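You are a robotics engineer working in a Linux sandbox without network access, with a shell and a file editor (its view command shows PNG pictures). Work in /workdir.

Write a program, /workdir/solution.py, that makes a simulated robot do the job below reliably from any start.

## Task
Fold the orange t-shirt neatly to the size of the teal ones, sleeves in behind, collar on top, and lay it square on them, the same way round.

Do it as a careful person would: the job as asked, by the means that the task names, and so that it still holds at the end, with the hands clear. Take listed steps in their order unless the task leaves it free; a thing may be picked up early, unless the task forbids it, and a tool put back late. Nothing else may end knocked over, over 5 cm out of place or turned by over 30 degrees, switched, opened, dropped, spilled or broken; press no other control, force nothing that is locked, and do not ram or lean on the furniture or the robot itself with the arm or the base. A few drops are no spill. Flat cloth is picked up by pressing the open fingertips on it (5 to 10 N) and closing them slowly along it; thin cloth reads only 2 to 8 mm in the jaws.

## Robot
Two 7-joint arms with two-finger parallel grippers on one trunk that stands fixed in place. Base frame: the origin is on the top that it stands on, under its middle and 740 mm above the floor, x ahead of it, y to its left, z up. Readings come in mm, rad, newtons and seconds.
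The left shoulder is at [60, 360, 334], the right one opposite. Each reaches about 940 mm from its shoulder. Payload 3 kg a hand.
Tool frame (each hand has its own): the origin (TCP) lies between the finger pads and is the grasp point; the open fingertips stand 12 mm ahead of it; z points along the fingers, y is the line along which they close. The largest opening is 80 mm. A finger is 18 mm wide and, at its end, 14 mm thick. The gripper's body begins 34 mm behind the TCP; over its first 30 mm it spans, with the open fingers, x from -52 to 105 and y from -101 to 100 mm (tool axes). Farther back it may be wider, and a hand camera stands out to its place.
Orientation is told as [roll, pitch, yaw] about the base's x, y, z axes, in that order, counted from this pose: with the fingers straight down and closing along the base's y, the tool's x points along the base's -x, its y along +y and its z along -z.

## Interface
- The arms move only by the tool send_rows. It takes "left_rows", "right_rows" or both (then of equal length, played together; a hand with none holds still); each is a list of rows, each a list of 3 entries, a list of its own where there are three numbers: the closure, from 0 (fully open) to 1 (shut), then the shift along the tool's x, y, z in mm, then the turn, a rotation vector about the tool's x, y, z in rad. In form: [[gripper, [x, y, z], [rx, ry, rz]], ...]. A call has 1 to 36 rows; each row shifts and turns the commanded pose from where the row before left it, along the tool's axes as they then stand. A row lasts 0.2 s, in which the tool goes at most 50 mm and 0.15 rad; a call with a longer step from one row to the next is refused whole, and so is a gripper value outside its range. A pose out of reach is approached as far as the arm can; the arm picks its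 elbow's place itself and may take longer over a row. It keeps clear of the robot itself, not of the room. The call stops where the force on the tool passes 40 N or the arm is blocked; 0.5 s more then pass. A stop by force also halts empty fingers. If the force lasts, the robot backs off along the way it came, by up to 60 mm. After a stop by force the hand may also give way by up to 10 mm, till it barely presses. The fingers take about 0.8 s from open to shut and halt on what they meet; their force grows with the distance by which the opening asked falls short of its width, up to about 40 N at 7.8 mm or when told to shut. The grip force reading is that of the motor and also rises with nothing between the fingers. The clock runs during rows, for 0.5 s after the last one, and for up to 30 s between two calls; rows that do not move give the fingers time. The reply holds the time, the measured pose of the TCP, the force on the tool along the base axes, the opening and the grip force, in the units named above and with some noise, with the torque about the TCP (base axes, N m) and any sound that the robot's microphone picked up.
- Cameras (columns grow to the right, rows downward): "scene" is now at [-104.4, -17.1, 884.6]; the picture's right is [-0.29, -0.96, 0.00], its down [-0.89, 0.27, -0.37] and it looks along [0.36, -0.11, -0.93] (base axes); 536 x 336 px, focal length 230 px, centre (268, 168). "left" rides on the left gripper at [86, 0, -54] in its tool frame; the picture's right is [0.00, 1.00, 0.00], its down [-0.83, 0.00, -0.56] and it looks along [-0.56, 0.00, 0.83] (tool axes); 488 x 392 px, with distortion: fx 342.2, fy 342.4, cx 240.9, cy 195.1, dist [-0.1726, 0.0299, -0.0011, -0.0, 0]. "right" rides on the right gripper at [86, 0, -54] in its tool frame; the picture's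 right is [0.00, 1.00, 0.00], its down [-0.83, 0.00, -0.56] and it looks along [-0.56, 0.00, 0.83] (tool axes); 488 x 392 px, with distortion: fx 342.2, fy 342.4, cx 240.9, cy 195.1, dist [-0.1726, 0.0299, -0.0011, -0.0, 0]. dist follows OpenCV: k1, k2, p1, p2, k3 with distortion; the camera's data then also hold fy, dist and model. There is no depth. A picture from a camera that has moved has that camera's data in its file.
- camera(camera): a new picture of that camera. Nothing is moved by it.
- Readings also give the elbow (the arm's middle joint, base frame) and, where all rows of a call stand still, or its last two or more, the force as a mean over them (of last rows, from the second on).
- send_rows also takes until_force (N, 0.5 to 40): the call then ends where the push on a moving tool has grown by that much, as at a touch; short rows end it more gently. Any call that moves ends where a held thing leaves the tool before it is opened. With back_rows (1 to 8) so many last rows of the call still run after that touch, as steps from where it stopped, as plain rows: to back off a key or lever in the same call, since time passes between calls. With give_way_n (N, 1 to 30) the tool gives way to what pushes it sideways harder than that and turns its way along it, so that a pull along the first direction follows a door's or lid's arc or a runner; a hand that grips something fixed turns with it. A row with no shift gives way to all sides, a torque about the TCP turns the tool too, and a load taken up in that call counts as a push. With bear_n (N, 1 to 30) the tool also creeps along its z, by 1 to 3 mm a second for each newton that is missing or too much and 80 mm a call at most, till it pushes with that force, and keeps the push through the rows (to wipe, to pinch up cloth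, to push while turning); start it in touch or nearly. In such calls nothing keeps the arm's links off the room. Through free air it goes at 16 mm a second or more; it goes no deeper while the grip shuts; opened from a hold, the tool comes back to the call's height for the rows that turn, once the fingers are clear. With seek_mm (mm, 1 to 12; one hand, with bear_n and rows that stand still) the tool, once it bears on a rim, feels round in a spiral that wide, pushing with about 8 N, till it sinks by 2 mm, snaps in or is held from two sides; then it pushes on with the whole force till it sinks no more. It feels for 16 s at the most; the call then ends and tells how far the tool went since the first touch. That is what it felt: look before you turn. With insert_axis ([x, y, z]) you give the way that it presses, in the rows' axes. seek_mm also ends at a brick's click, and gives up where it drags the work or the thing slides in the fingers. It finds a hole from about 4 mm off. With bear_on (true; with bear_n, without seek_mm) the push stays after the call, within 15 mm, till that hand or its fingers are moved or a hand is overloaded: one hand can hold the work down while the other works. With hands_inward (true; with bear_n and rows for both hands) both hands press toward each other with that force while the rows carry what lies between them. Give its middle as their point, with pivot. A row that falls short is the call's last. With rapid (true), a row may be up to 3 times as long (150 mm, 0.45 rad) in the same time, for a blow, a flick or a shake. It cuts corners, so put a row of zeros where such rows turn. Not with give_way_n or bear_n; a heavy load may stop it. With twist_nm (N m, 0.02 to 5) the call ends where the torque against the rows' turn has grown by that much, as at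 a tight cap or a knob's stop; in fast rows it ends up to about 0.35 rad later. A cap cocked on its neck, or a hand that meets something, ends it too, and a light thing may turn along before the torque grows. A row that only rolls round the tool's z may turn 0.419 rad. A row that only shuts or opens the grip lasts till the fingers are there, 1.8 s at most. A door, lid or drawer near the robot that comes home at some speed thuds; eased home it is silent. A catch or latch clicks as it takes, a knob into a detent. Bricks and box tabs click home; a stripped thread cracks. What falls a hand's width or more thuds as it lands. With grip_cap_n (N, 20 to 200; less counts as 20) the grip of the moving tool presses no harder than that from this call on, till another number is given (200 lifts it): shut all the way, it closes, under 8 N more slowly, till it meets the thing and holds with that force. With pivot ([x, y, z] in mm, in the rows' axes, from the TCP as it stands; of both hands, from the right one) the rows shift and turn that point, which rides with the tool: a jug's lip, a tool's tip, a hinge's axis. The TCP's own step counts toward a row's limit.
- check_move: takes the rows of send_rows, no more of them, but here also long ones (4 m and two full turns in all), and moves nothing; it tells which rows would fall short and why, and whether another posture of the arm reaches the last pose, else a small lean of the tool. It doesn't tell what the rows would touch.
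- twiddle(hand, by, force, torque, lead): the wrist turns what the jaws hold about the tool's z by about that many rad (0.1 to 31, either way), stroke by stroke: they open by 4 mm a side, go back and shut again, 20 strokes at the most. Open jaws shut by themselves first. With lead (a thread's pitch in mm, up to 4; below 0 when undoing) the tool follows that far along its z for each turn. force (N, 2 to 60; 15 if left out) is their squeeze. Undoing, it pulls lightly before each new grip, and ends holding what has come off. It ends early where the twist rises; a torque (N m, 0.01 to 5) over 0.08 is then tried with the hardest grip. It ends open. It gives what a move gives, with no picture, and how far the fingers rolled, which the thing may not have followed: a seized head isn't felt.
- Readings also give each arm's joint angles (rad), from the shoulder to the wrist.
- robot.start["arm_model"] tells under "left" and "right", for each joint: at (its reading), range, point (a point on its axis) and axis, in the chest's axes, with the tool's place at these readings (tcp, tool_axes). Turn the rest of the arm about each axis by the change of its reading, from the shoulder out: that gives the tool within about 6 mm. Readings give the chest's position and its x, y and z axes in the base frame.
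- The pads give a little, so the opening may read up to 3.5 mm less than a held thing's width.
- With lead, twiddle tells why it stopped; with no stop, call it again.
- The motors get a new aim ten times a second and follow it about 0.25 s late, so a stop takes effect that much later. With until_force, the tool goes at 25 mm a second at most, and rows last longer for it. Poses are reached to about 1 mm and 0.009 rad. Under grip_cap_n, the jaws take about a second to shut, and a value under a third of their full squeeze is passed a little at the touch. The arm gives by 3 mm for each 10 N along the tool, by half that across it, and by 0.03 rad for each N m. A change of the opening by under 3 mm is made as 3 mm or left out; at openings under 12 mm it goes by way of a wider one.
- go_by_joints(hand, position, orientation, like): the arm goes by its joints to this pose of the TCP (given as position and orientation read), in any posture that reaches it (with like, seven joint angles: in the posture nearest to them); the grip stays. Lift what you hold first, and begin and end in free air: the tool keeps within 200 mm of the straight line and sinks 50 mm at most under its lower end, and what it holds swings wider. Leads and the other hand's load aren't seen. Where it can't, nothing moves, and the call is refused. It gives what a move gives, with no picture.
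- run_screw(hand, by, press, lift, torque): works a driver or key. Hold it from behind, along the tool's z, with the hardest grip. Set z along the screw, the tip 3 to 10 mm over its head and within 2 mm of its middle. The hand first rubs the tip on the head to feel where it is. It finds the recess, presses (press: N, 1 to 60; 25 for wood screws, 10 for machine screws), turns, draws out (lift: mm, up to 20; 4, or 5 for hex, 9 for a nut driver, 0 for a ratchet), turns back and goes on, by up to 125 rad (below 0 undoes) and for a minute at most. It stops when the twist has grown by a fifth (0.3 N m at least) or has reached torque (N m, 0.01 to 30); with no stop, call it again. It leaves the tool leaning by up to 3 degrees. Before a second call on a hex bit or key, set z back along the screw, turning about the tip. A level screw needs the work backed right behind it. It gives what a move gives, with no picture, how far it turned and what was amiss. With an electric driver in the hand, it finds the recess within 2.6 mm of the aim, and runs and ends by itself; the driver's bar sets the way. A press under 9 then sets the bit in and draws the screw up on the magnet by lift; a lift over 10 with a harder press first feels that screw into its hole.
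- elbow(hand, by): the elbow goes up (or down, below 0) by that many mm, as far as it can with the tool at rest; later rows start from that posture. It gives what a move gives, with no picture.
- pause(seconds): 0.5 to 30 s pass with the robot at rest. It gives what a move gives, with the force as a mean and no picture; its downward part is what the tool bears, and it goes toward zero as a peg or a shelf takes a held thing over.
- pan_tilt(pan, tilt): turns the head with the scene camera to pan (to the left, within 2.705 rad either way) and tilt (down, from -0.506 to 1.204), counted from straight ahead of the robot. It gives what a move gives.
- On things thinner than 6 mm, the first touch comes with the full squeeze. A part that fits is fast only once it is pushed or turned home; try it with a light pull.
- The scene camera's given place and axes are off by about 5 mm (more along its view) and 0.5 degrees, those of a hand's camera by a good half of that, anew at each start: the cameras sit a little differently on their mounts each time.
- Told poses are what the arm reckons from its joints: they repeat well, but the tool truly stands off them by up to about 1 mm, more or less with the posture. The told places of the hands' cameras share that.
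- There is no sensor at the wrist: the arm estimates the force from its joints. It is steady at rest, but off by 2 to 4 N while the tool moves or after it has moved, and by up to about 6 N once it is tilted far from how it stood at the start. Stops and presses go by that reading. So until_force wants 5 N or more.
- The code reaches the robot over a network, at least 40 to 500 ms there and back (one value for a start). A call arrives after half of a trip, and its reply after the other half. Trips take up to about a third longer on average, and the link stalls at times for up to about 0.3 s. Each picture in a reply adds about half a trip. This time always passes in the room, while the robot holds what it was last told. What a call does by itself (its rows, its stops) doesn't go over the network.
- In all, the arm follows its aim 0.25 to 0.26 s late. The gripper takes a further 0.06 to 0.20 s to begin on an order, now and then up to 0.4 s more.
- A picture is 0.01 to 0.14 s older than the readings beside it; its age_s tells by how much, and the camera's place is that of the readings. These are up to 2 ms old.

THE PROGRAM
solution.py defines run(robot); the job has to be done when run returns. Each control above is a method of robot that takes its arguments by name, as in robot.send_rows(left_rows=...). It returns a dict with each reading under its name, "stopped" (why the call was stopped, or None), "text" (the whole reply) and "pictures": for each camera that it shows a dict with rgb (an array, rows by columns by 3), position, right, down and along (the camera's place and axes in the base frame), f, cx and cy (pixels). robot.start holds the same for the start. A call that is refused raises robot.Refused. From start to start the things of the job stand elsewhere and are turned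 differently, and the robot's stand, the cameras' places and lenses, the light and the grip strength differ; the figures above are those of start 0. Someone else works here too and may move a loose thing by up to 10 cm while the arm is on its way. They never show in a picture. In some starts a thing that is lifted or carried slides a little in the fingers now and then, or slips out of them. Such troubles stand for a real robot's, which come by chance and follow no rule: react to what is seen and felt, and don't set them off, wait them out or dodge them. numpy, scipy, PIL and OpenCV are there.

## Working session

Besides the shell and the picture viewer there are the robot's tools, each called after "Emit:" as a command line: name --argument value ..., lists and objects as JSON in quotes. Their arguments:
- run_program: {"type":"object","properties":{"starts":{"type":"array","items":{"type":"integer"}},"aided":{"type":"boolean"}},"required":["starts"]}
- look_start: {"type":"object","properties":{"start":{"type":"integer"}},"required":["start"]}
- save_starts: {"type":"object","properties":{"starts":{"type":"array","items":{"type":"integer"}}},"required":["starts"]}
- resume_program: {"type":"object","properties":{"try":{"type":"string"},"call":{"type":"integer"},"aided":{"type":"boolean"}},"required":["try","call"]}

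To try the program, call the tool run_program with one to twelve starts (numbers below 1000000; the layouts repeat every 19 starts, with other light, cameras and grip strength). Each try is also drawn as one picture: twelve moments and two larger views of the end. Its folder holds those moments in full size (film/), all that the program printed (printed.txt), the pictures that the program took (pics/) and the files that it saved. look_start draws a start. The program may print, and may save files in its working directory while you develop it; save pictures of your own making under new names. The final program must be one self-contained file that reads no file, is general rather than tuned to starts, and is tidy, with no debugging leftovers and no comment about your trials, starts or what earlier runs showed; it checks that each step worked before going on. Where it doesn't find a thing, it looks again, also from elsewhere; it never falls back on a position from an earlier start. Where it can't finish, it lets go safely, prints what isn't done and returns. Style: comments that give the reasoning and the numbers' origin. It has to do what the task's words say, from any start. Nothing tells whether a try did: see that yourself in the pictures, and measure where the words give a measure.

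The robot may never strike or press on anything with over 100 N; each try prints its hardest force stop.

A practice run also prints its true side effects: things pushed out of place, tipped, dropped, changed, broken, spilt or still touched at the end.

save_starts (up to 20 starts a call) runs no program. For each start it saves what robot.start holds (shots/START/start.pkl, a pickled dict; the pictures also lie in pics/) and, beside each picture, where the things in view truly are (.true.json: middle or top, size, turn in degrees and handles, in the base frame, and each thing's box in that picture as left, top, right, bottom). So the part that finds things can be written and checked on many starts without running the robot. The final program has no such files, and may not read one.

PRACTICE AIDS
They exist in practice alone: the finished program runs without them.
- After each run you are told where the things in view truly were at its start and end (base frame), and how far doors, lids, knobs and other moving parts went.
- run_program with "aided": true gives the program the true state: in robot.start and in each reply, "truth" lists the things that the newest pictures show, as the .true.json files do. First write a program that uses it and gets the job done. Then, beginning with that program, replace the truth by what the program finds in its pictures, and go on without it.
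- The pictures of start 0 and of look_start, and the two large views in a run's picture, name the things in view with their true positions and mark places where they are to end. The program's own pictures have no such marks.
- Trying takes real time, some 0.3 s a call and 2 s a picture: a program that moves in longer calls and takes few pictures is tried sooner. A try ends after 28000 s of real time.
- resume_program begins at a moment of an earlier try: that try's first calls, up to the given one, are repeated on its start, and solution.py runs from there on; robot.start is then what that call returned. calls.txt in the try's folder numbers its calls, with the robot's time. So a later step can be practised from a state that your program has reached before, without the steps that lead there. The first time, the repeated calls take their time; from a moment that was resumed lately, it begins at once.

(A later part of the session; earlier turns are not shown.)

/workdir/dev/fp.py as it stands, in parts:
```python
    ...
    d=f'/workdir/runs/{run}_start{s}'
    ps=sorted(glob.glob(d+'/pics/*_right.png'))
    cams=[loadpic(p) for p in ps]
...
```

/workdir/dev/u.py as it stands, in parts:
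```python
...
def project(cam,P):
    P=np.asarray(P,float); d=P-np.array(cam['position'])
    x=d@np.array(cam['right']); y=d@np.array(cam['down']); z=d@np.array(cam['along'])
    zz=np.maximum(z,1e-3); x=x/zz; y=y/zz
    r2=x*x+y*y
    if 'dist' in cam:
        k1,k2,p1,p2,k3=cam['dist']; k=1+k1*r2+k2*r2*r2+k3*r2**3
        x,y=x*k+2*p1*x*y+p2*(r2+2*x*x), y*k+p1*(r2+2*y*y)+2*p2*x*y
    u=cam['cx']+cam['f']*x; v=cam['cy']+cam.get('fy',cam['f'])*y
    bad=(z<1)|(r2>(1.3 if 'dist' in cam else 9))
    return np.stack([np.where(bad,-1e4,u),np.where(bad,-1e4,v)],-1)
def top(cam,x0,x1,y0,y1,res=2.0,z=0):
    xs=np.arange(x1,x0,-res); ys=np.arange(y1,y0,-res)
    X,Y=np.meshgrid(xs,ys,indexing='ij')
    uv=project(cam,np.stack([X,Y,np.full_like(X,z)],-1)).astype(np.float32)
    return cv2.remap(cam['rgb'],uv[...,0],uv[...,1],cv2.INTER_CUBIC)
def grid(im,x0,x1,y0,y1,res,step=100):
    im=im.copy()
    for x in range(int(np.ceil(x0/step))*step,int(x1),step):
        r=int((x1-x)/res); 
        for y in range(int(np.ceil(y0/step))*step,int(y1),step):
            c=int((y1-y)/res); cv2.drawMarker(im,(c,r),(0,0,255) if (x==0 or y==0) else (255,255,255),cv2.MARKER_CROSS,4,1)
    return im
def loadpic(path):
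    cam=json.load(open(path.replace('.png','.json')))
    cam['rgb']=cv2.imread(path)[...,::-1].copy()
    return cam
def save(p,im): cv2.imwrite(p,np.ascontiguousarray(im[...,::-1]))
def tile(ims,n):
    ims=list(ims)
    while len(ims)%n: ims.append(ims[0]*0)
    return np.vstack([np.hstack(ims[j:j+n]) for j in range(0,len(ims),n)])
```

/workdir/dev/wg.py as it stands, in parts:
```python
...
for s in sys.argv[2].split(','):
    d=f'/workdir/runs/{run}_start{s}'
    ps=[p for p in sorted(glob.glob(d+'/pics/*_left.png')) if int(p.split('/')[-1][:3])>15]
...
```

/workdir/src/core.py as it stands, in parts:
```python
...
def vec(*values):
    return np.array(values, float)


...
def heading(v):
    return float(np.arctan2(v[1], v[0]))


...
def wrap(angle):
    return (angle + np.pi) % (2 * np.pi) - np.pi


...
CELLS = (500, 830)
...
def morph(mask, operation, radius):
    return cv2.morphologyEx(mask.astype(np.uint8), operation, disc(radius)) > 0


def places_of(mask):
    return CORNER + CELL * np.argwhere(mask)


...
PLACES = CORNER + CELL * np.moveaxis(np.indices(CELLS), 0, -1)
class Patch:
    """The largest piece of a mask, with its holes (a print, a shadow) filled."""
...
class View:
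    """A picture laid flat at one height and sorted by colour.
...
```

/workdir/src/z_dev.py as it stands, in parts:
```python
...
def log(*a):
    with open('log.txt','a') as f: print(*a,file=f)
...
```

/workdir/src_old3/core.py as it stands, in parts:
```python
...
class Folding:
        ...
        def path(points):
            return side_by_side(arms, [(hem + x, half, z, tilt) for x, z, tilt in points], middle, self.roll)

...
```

View /tmp/m0.png

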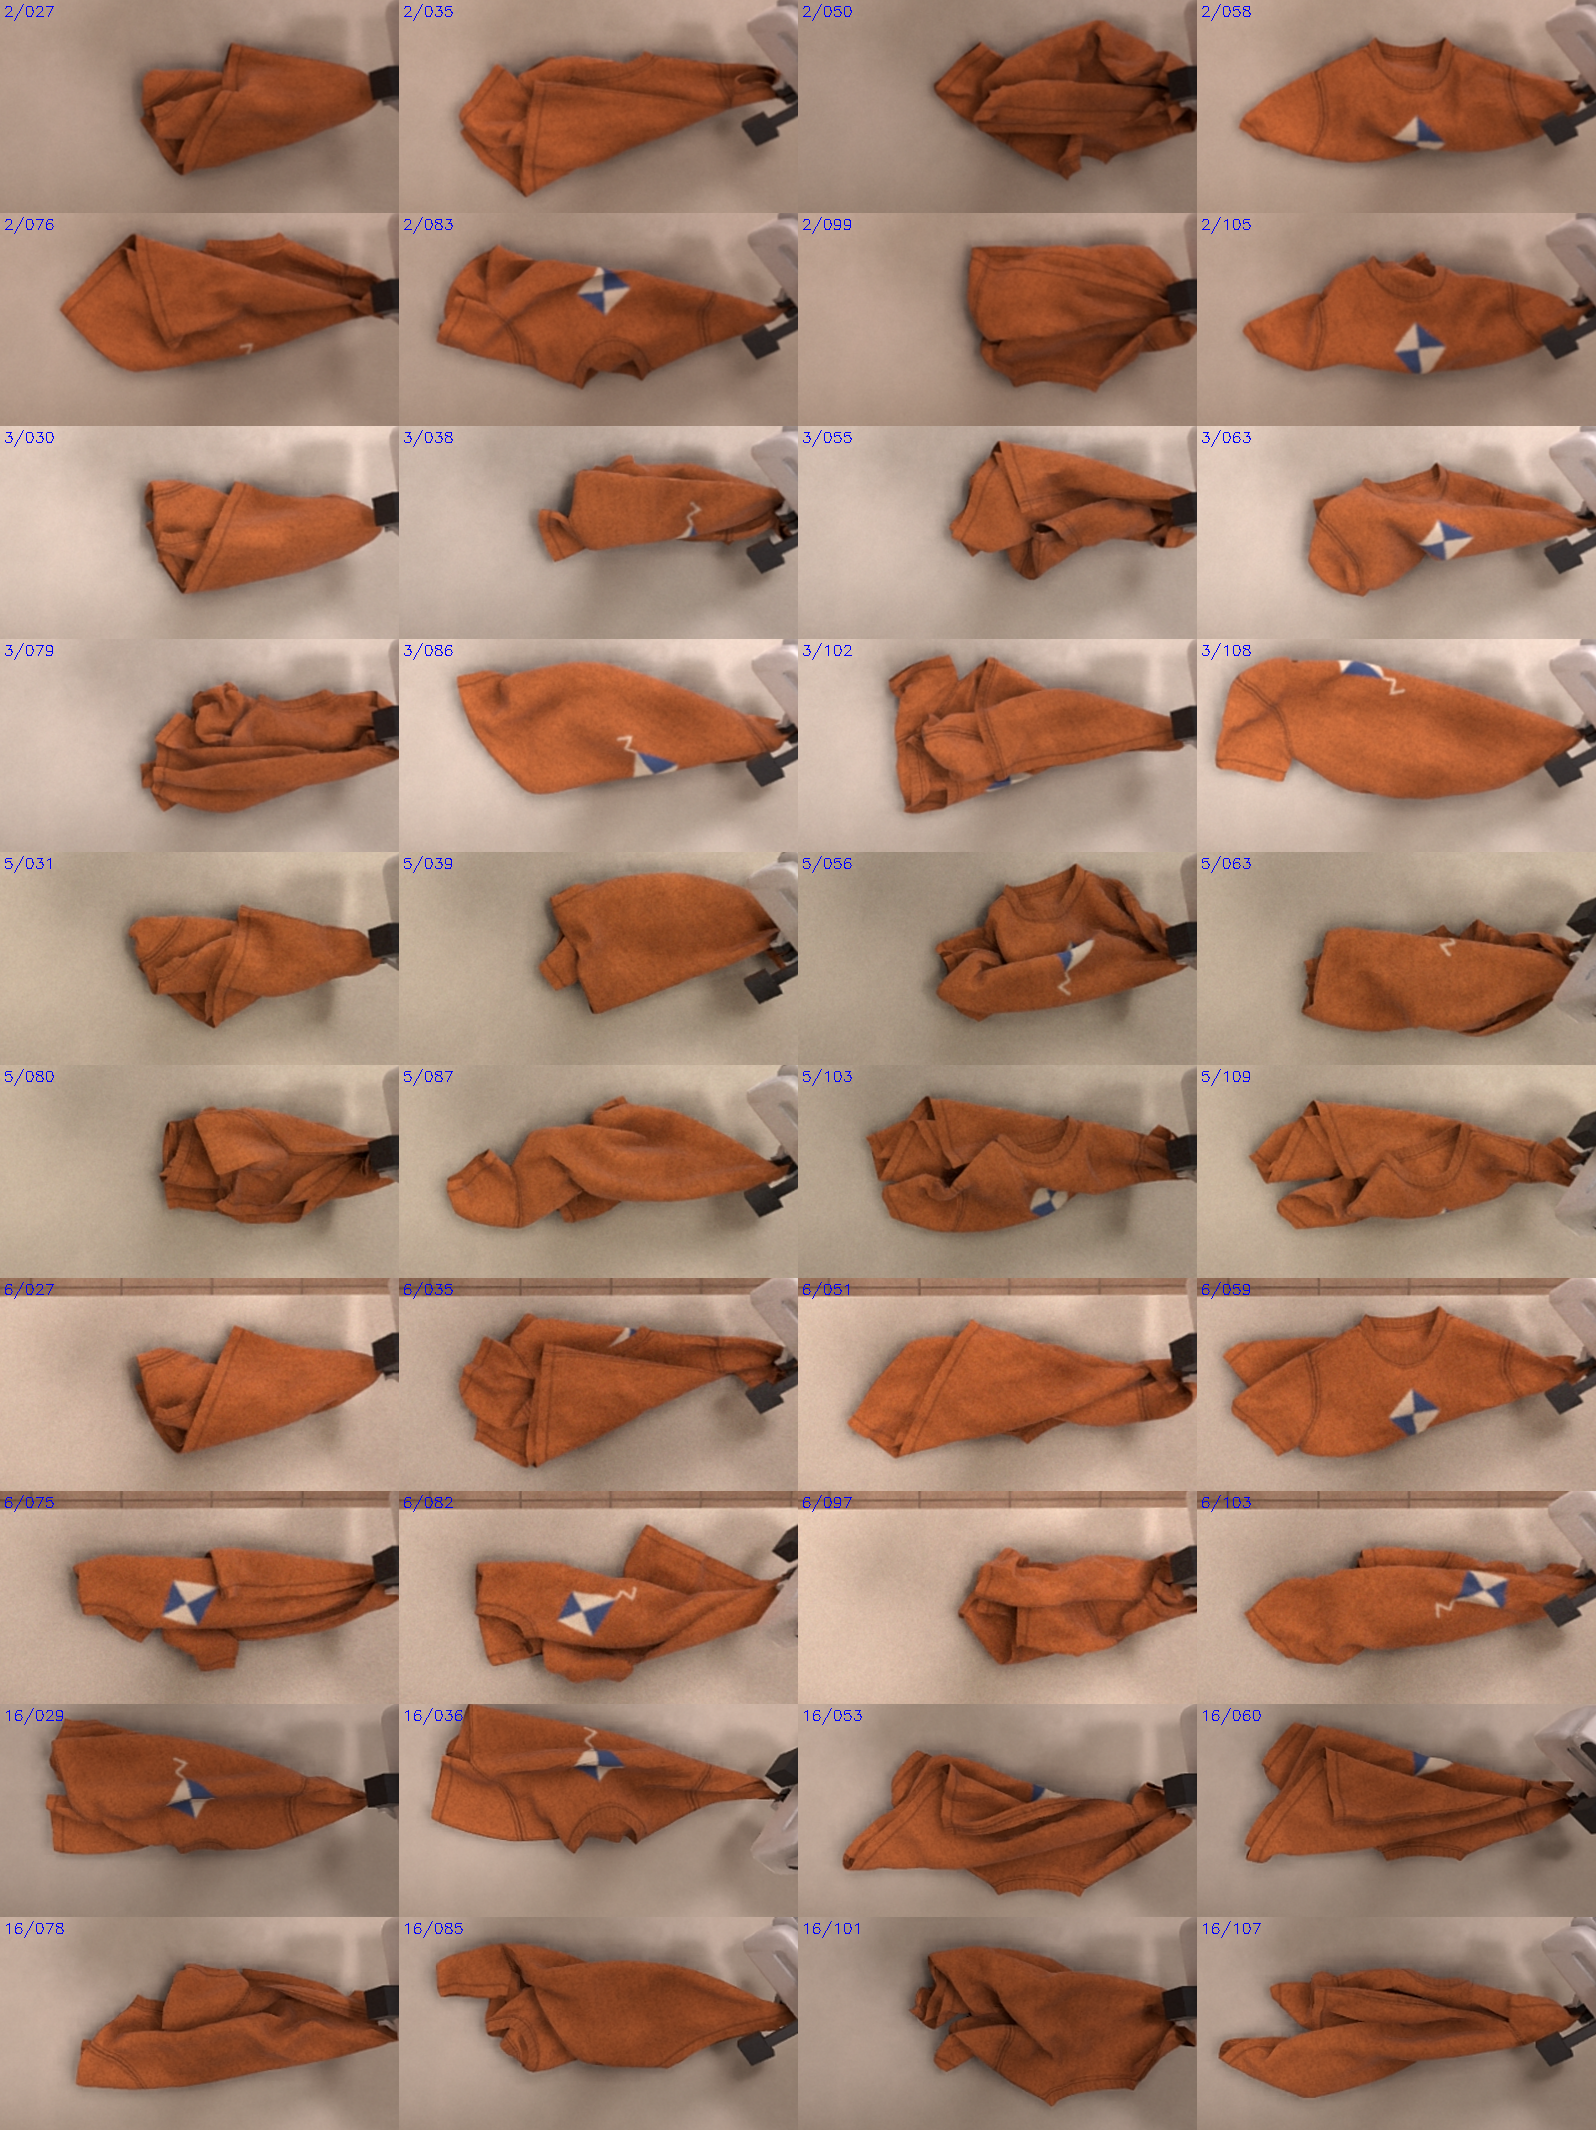

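```bash
cd /workdir/dev; cat > fl.py <<'EOF'
import sys,glob,re,json
from u import *
# high views of a hand, late ones: fl.py run starts first_call [cols]
run=sys.argv[1]; ims=[]
for s in sys.argv[2].split(','):
    d=f'/workdir/runs/{run}_start{s}'
    cams=[(p,loadpic(p)) for p in sorted(glob.glob(d+'/pics/*_right.png')) if int(p.split('/')[-1][:3])>=int(sys.argv[3])]
    cams=[(p,c) for p,c in cams if c['position'][2]>430][:int(sys.argv[4]) if len(sys.argv)>4 else 5]
    n=int(sys.argv[4]) if len(sys.argv)>4 else 5
    row=[]
    for p,c in cams:
        y=c['position'][1]; x=c['position'][0]; box=(x-230,x+210,y-280,y+280); res=560/(1900//n)
        im=grid(top(c,*box,res,4),*box,res)[:int(438/res),:int(558/res)]; im=np.ascontiguousarray(im); cv2.putText(im,s+'/'+p.split('/')[-1][:3],(3,16),0,.5,(0,0,255),1); row.append(im)
    while row and len(row)<n: row.append(row[0]*0)
    ims+=row
save('/tmp/m0.png',tile(ims,n))
EOF
python fl.py 056 0,9,17,14,7 30
```

```text
(no output)
```

View /tmp/m0.png

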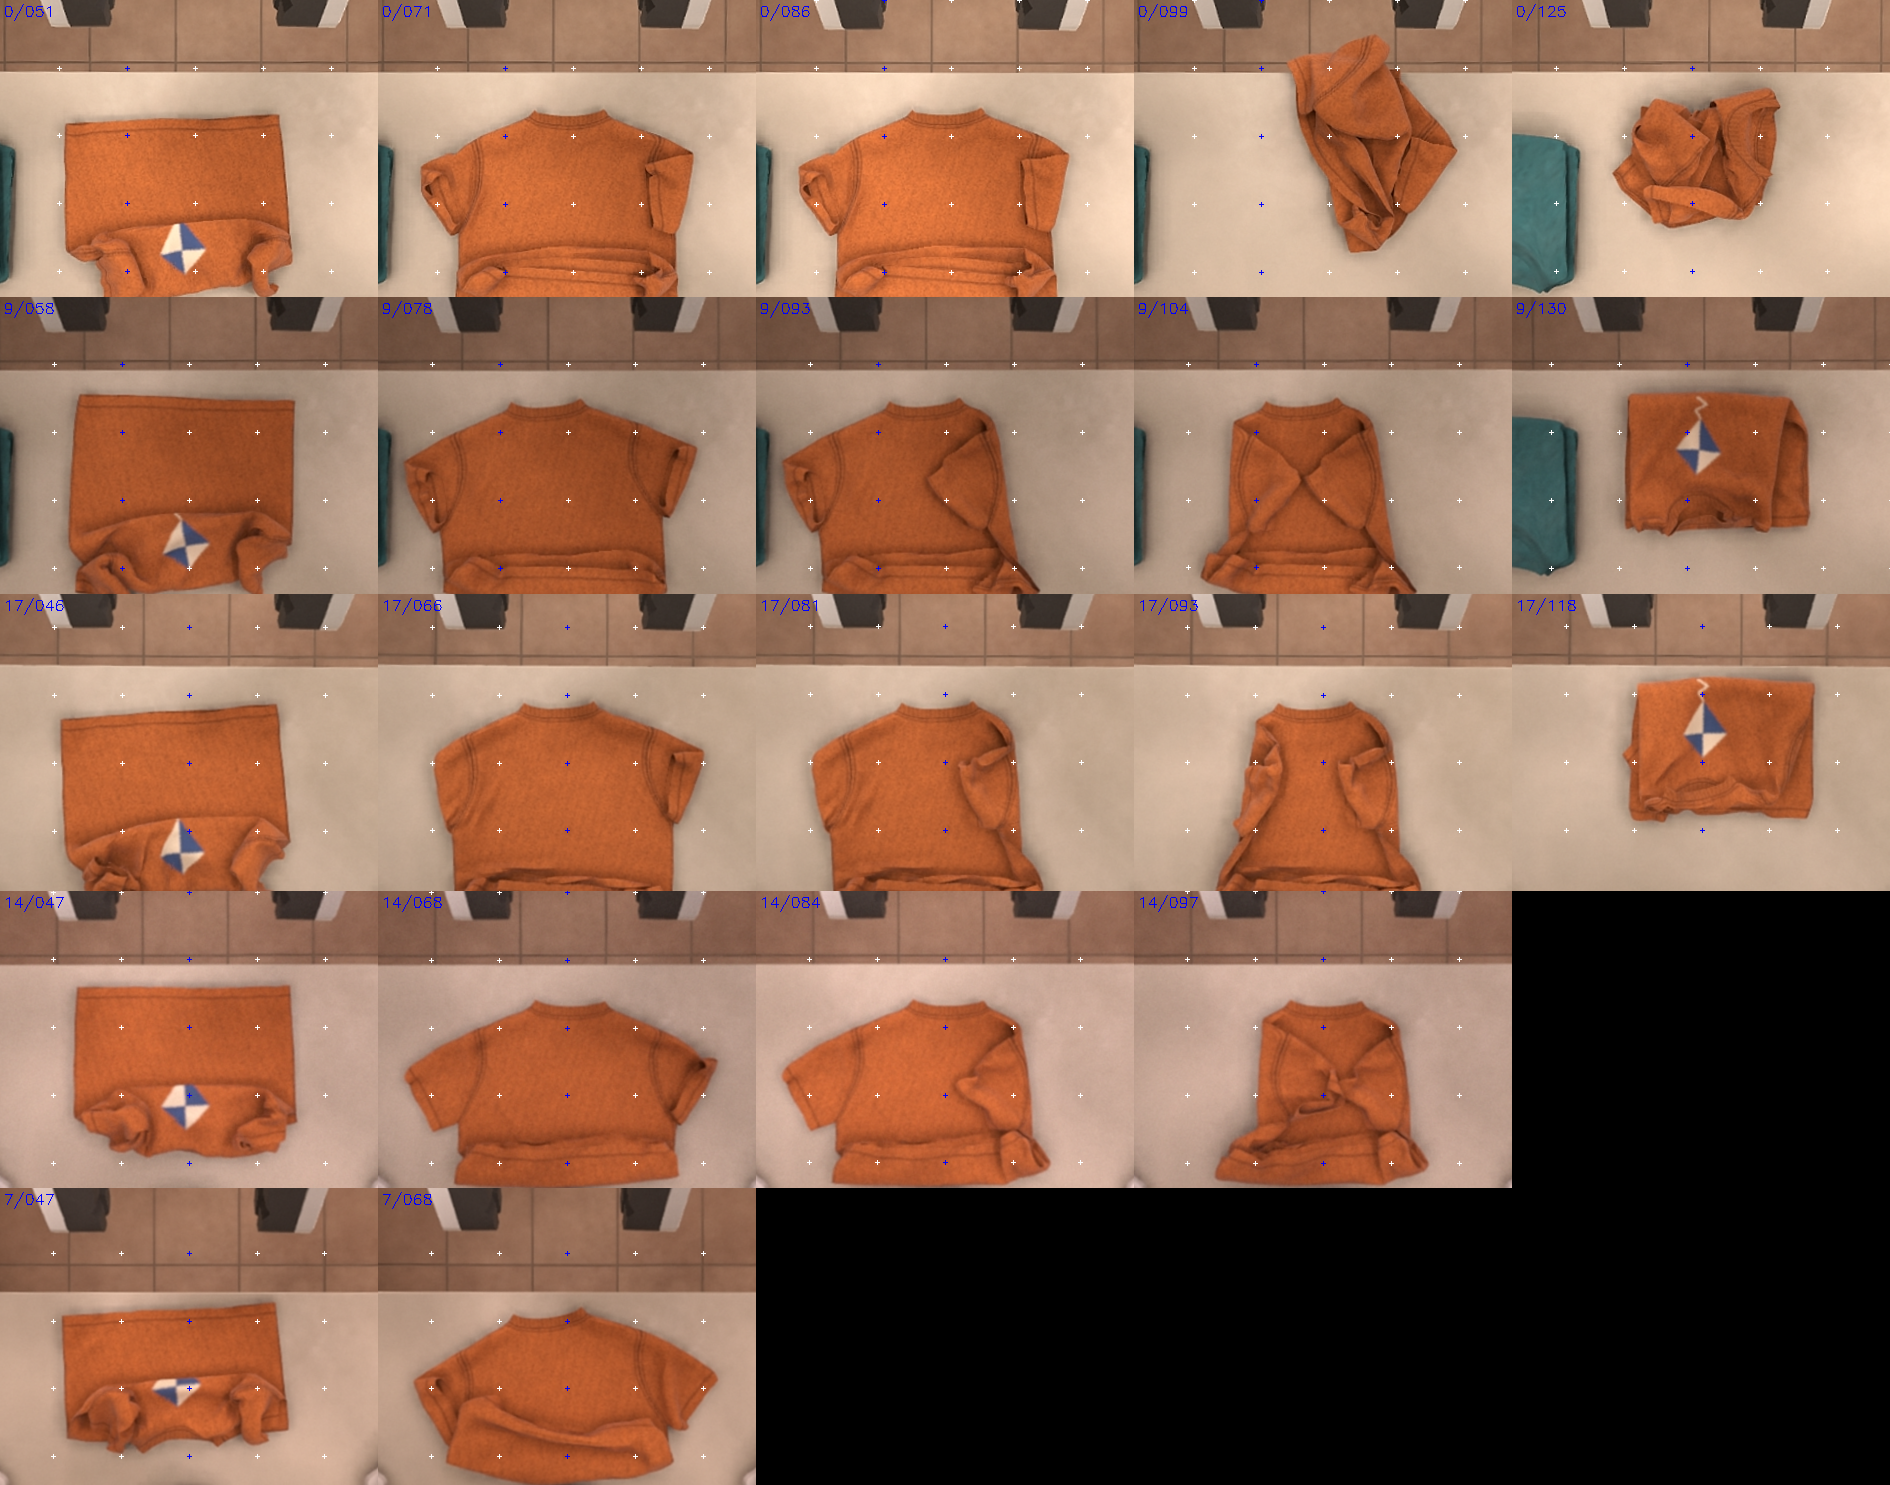

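```bash
cd /workdir; awk '/== flat/,/creases/' runs/056_start0/log.txt | cut -c1-170; echo; tail -12 runs/056_start7/log.txt | cut -c1-300;  echo; tail -12 runs/056_start14/log.txt | cut -c1-400; tail -8 runs/056_start12/log.txt | cut -c1-300
```

```text
== flat
jump t=108.3 r=998 l [440 480 320] F0 g36.2 u-144 q[-0.3 -0.5 -0.   2.5 -0.   1.1 -0.8] 
jump t=111.8 r=1001 r [426 -93 440] F-2 g36.2 u-5 q[0.2 0.  0.3 1.7 0.3 1.9 0.5] 
pic right [[196, -196, 34], [211, 30, 23], [345, 110, 21], [360, -208, 16]] [430.0, -87.0, 2.0] 0.61 54.0
collar [442.66666667 -88.57017337] 2.7755575615628914e-16 3.4756556574738413 (None, None)
sleeve -1 179.61355942207592 [ 346.27627161 -268.18373279]
jump t=115.1 r=1005 r [ 439 -480  320] F0 g36.2 u-143 q[-0.3 -0.5 -0.   2.5 -0.   1.1 -0.8] 
jump t=118.9 r=1009 l [ 346 -253  130] F1 g36.2 u71 q[ 1.1  0.6  0.   1.7 -0.   0.8  1.1] 
pic left [[196, -196, 34], [211, 30, 23], [345, 110, 21], [360, -208, 16]] [430.0, -87.0, 2.0] 0.61 54.0
send t=121.2 r=1016 l [ 346 -252   15] F0 g44.0 u94 q[ 1.1  0.8  0.   1.7 -0.   0.7  1.2] 
send t=123.0 r=1029 l [ 346 -253    5] F9 g44.3 u96 q[ 1.1  0.8  0.   1.6 -0.   0.6  1.2] 
send t=125.6 r=1054 l [ 347 -239    5] F8 g3.8 u94 q[ 1.1  0.8  0.   1.7 -0.   0.6  1.1] 
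send t=127.5 r=1077 l [ 339 -170   38] F2 g3.5 u195 q[ 0.4  0.8  0.6  2.3  0.1 -0.3  0.7] 
send t=130.2 r=1097 l [ 339 -139  128] F1 g35.6 u62 q[ 0.9  0.4  0.2  2.1 -0.1  0.7  1.1] 
jump t=133.7 r=1101 l [440 480 320] F0 g35.6 u-144 q[-0.3 -0.5 -0.   2.5 -0.   1.1 -0.8] 
jump t=136.4 r=1105 r [426 -92 440] F-1 g36.2 u-5 q[0.2 0.  0.2 1.7 0.3 1.9 0.5] 
pic right [[200, -185, 22], [212, 28, 23], [345, 110, 21], [368, -206, 10]] [432.0, -86.0, 2.0] 0.61 51.0
collar [444.86       -88.57017337] 0.029991004856878146 3.706911068729253 (None, None)
sleeve 1 218.08166628296874 [323.70568184 125.97497805]
jump t=139.7 r=1109 r [325 110 130] F0 g36.2 u34 q[ 1.   0.3  0.   2.3 -0.   0.6  1. ] 
pic right [[200, -185, 22], [212, 28, 23], [345, 110, 21], [368, -206, 10]] [432.0, -86.0, 2.0] 0.61 51.0
send t=141.8 r=1115 r [324 110  15] F1 g44.0 u75 q[ 1.   0.5  0.   2.2 -0.   0.4  1.1] 
send t=143.3 r=1128 r [324 111   3] F6 g44.3 u79 q[ 1.   0.6  0.   2.2 -0.   0.4  1.1] 
send t=150.1 r=1177 r [325  95   3] F7 g3.5 u78 q[ 1.   0.6  0.   2.3 -0.   0.3  1. ] 
send t=152.4 r=1198 r [322 -64  38] F-1 g3.5 u189 q[-0.5  0.8  1.1  2.9  0.3 -0.4 -0. ] 
send t=155.6 r=1223 r [322 -94 128] F-1 g35.4 u-14 q[-1.6  0.2  2.4  2.8 -0.2  0.5  0.9] 
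jump t=160.2 r=1266 r [426 -92 440] F-1 g35.4 u-4 q[-0.1  0.   0.5  1.7  0.3  1.9  0.5] 
pic right [[290, -142, 22], [506, -50, -8], [512, -43, -17], [398, -223, 11]] [504.0, -173.0, -3.0] 0.32 62.0
collar [ 538.3        -108.57017337] 0.1488899476094974 5.283120888475252 (None, None)
creases {'left': np.float64(70.9265593400336), 'right': np.float64(81.82531619455453)}

collar [317.96307692  30.        ] 0.11942892601833861 3.0568211586393423 (None, None)
sleeve -1 234.10339152097217 [ 216.56183556 -217.95106024]
jump t=117.3 r=971 r [ 440 -480  320] F1 g35.9 u-143 q[-0.3 -0.5 -0.   2.5 -0.   1.1 -0.8] 
jump t=121.4 r=975 l [ 214 -202  130] F2 g35.9 u24 q[ 1.3  0.4  0.   2.1 -0.   0.7  1.4] 
pic left [[140, -127, 16], [169, 123, 6], [219, 195, 17], [225, -222, 1]] [306.0, 25.0, 2.0] 0.55 60.0
send t=123.9 r=979 l [ 215 -202   15] F1 g43.7 u44 q[ 1.3  0.6  0.   2.1 -0.   0.5  1.4] 
send t=125.6 r=988 l [ 214 -202    3] F5 g43.7 u46 q[ 1.3  0.7  0.   2.1 -0.   0.4  1.4] 
send t=128.3 r=1010 l [ 213 -188    3] F7 g3.0 u44 q[ 1.3  0.6  0.   2.1 -0.   0.4  1.4] 
send t=132.6 r=1051 l [181   3  38] F0 g3.0 u-59 q[ 2.1  0.3 -0.7  2.7  2.7  0.5 -1.1] 
send t=135.2 r=1069 l [178  28  99] F-0 g35.9 u-8 q[ 2.  -0.  -0.5  2.9  1.3 -0.   0.2]  left hand out of reach, approached as far as the arm can: row 5 (row 5: the arm can't take that pose from this posture; short by 4.0 mm and 0.035 rad)
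TROUBLE a hand fell short of its goal
pic scene [[140, -78, 38], [169, 124, 6], [219, 195, 17], [174, 0, 20]] [306.0, 25.0, 2.0] 0.43 71.0

send t=162.0 r=1228 r [221  -3  38] F0 g3.8 u-7 q[ 1.5  0.3 -0.4  2.7  2.4  0.4 -1.2] 
send t=165.2 r=1250 r [221 -33 128] F-0 g35.8 u-27 q[ 1.2 -0.1 -0.1  2.8 -0.   0.4  1.1] 
jump t=168.0 r=1253 r [326   0 441] F0 g35.8 u-25 q[ 1.  -0.1 -0.3  1.9  0.4  1.8  0.8] 
pic right [[149, -101, 30], [127, 125, 28], [223, -5, 31], [218, -13, 18]] [332.0, 1.0, 2.0] 0.4 65.0
collar [343.33333333  -2.        ] 2.7755575615628914e-16 3.207257389075573 (None, None)
creases {'left': np.float64(92.00000000000001), 'right': np.float64(108.77901053423531)}
jump t=172.4 r=1259 r [ 307 -137  170] F-0 g35.8 u-109 q[ 0.8 -0.5 -0.1  3.   0.6  0.4 -1.4] 
jump t=175.3 r=1262 l [306 133 170] F-0 g36.0 u-101 q[ 0.8 -0.4 -0.1  3.   0.5  0.4 -1.3] 
pic left [[149, -101, 30], [127, 125, 28], [223, -5, 31], [218, -13, 18]] [332.0, 1.0, 2.0] 0.4 65.0
send t=178.6 r=1266 l [307  78 107] F-1 g36.0 u-14 q[ 1.3 -0.  -0.3  2.8  1.2  0.2 -1.8] r [306 -67  90] F1 g35.8 u33 q[-0.3  0.1  1.3  2.8  1.1  0.1 -1.7]  left hand out of reach, approached as far as the arm can: row 3 (row 3: the arm would meet the other arm; short by 22.0 mm and 0.0 rad)
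TROUBLE a hand fell short of its goal
pic scene [[149, -101, 30], [127, 125, 28], [223, -5, 31], [218, -13, 18]] [332.0, 1.0, 2.0] 0.4 65.0
jump t=152.0 r=1446 l [440 480 320] F1 g80.0 u-143 q[-0.3 -0.5 -0.   2.5 -0.   1.1 -0.8] 
send t=153.4 r=1456 r [ 340 -370   60] F0 g43.6 u-8 q[-0.2  0.   0.2  2.9 -0.   0.5  1. ] 
send t=154.7 r=1458 r [ 350 -390  150] F0 g43.6 u-103 q[-0.2 -0.3  0.1  2.9  0.   0.8  0.9] 
jump t=157.8 r=1461 r [293  62 130] F-1 g43.6 u12 q[ 1.   0.1  0.   2.5 -0.   0.5 -0.7] 
pic right [[325, -135, 1], [298, 80, 9], [255, -145, 1], [328, -320, 1]] [240.0, -324.0, 4.0] 0.46 37.0
send t=159.8 r=1466 r [294  64  40] F2 g43.6 u51 q[ 1.   0.4  0.   2.4 -0.   0.3 -0.7] stopped in row 3 (right hand): the force on the tool passed its limit at 40 N (the reading
TROUBLE stopped in row 3 (right hand): the force on the tool passed its limit at 40 N (the readings are from after the stop); the commanded pose is now the measured one
pic scene [[325, -135, 1], [298, 80, 9], [255, -145, 1], [328, -320, 1]] [240.0, -324.0, 4.0] 0.46 37.0
```

View /workdir/runs/056_start9/film.png

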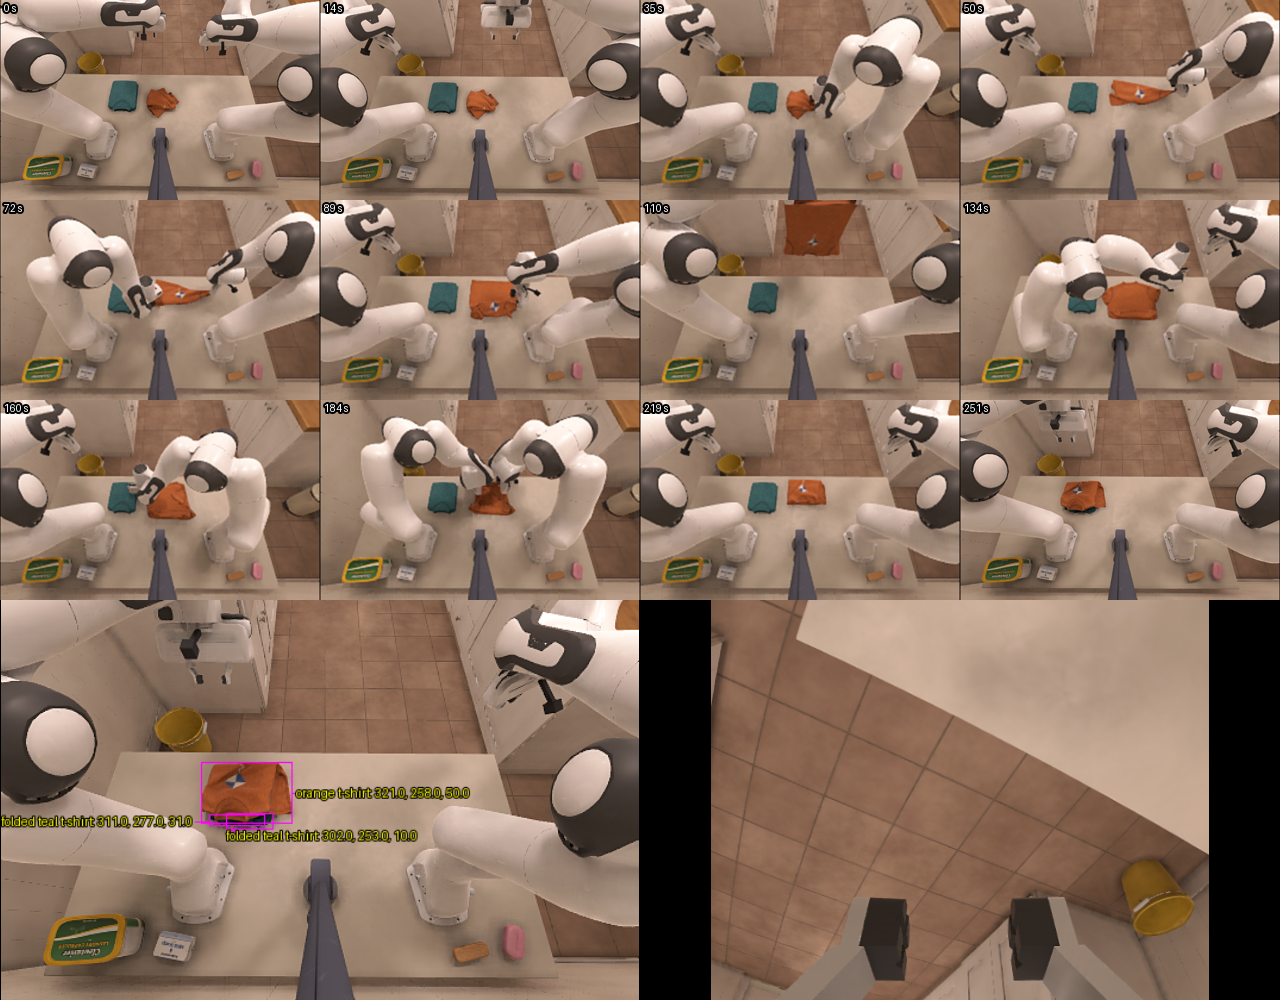

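```bash
cd /workdir/dev; cat > kt.py <<'EOF'
import sys,glob,re,json
sys.path.insert(0,'/workdir/src')
from core import *
from u import loadpic
for d in sorted(glob.glob('/workdir/runs/056*')+glob.glob('/workdir/runs/049*')):
    L=[l for l in open(d+'/log.txt') if l.startswith('pic')]
    ps=[p for p in sorted(glob.glob(d+'/pics/*.png')) if '/000' not in p]
    for l,p in zip(L,ps):
        c=loadpic(p)
        if 'left' not in p or c['position'][2]<400 or abs(c['position'][1])>150 or '[[' not in l: continue
        v=View(c); cl=Patch(v.orange&(PLACES[...,0]>-120)&(PLACES[...,0]<540))
        if cl.area<8000: continue
        hull=np.zeros(CELLS,np.uint8); cv2.fillConvexPoly(hull,cv2.convexHull(np.argwhere(cl.mask)[:,::-1].astype(np.int32)),1)
        m=morph(v.blue&(hull>0),cv2.MORPH_OPEN,2); blue=places_of(m)
        if len(blue)<10: continue
        o=blue-blue.mean(0); u,s,vt=np.linalg.svd(o,full_matrices=False); line=vt[0]; sk=np.mean((o@line)**3)/np.std(o@line)**3; line=line*-np.sign(sk)
        nums=[float(x) for x in re.findall(r'-?\d+\.?\d*',l)]; neck=vec(*nums[12:14])
        print(p.split('/')[-3][:3],p.split('/')[-3][9:],p.split('/')[-1][:3],'n',len(blue),'parts',ndimage.label(m)[1],'ext %.0f skew %.2f'%(np.ptp(o@line),abs(sk)),'tail %.0f'%np.degrees(wrap(heading(line)+.6)),'true %.0f'%np.degrees(heading(blue.mean(0)-neck)),'kite',blue.mean(0).round(),'len %.0f'%np.ptp(cl.points[:,1]))
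EOF
python kt.py
```

```text
049 0 029 n 215 parts 2 ext 57 skew 0.23 tail 17 true 48 kite [ 316. -143.] len 476
049 0 036 n 226 parts 2 ext 52 skew 0.30 tail 2 true -170 kite [ 330. -139.] len 512
049 1 026 n 244 parts 2 ext 57 skew 0.28 tail 10 true 49 kite [313. -74.] len 474
049 1 033 n 216 parts 2 ext 54 skew 0.30 tail 7 true 172 kite [314. -76.] len 496
049 14 028 n 216 parts 2 ext 53 skew 0.23 tail 21 true 59 kite [291. -81.] len 474
049 18 025 n 214 parts 2 ext 51 skew 0.43 tail 11 true 87 kite [288. -83.] len 480
049 18 032 n 214 parts 2 ext 54 skew 0.27 tail 10 true -169 kite [294. -80.] len 488
049 18 066 n 139 parts 2 ext 41 skew 0.34 tail 11 true 175 kite [ 293. -131.] len 464
049 6 025 n 233 parts 2 ext 54 skew 0.31 tail 3 true 3 kite [358. -77.] len 496
049 6 032 n 237 parts 2 ext 55 skew 0.29 tail 15 true 29 kite [314. -75.] len 482
049 6 049 n 113 parts 1 ext 34 skew 0.09 tail 62 true 2 kite [ 403. -169.] len 374
049 6 056 n 250 parts 2 ext 54 skew 0.12 tail 170 true 3 kite [ 403. -165.] len 394
049 6 072 n 105 parts 3 ext 52 skew 1.23 tail 135 true -39 kite [ 383. -175.] len 350
049 6 079 n 199 parts 2 ext 54 skew 0.15 tail -25 true -58 kite [ 373. -160.] len 422
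056 0 033 n 233 parts 2 ext 57 skew 0.29 tail 10 true 45 kite [ 311. -144.] len 484
056 12 040 n 127 parts 1 ext 38 skew 0.23 tail -93 true -35 kite [ 317. -166.] len 452
056 12 064 n 234 parts 2 ext 56 skew 0.40 tail -122 true -121 kite [ 237. -220.] len 358
056 12 088 n 197 parts 2 ext 50 skew 0.23 tail 54 true 65 kite [ 283. -251.] len 464
056 14 029 n 192 parts 2 ext 51 skew 0.26 tail 19 true 9 kite [307. -75.] len 482
056 16 029 n 139 parts 2 ext 42 skew 0.41 tail -5 true 19 kite [340. -71.] len 450
056 16 036 n 134 parts 2 ext 46 skew 0.69 tail -29 true 1 kite [389. -87.] len 484
056 16 053 n 30 parts 1 ext 14 skew 0.22 tail 6 true -0 kite [ 348. -136.] len 484
056 16 060 n 55 parts 1 ext 20 skew 0.23 tail 26 true 2 kite [ 391. -113.] len 460
056 17 028 n 184 parts 2 ext 50 skew 0.20 tail 4 true 52 kite [330. -78.] len 470
056 2 058 n 84 parts 1 ext 30 skew 0.25 tail 86 true -167 kite [ 283. -123.] len 488
056 2 083 n 176 parts 2 ext 49 skew 0.16 tail -9 true -3 kite [363. -90.] len 498
056 2 105 n 206 parts 2 ext 51 skew 0.15 tail 178 true -168 kite [ 278. -110.] len 488
056 3 063 n 143 parts 2 ext 50 skew 0.28 tail -11 true -141 kite [ 311. -150.] len 404
056 3 086 n 127 parts 1 ext 41 skew 0.05 tail -73 true -173 kite [ 296. -161.] len 460
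056 3 108 n 105 parts 1 ext 41 skew 0.13 tail 116 true -49 kite [427. -30.] len 510
056 5 056 n 40 parts 1 ext 15 skew 0.27 tail 51 true -162 kite [ 323. -216.] len 346
056 5 103 n 72 parts 1 ext 25 skew 0.13 tail -41 true -172 kite [ 268. -185.] len 432
056 6 059 n 178 parts 2 ext 49 skew 0.15 tail 175 true -171 kite [ 279. -103.] len 522
056 6 075 n 231 parts 2 ext 57 skew 0.20 tail -67 true -79 kite [313. -65.] len 454
056 6 082 n 230 parts 2 ext 58 skew 0.43 tail -70 true -73 kite [300. -65.] len 422
056 6 103 n 198 parts 2 ext 57 skew 0.25 tail 108 true 100 kite [ 333. -201.] len 490
056 7 029 n 193 parts 2 ext 51 skew 0.15 tail 17 true 19 kite [267. -81.] len 466
056 9 033 n 206 parts 2 ext 54 skew 0.27 tail 3 true 40 kite [ 325. -139.] len 470
056 9 040 n 182 parts 2 ext 51 skew 0.25 tail -5 true 23 kite [ 322. -146.] len 496
```

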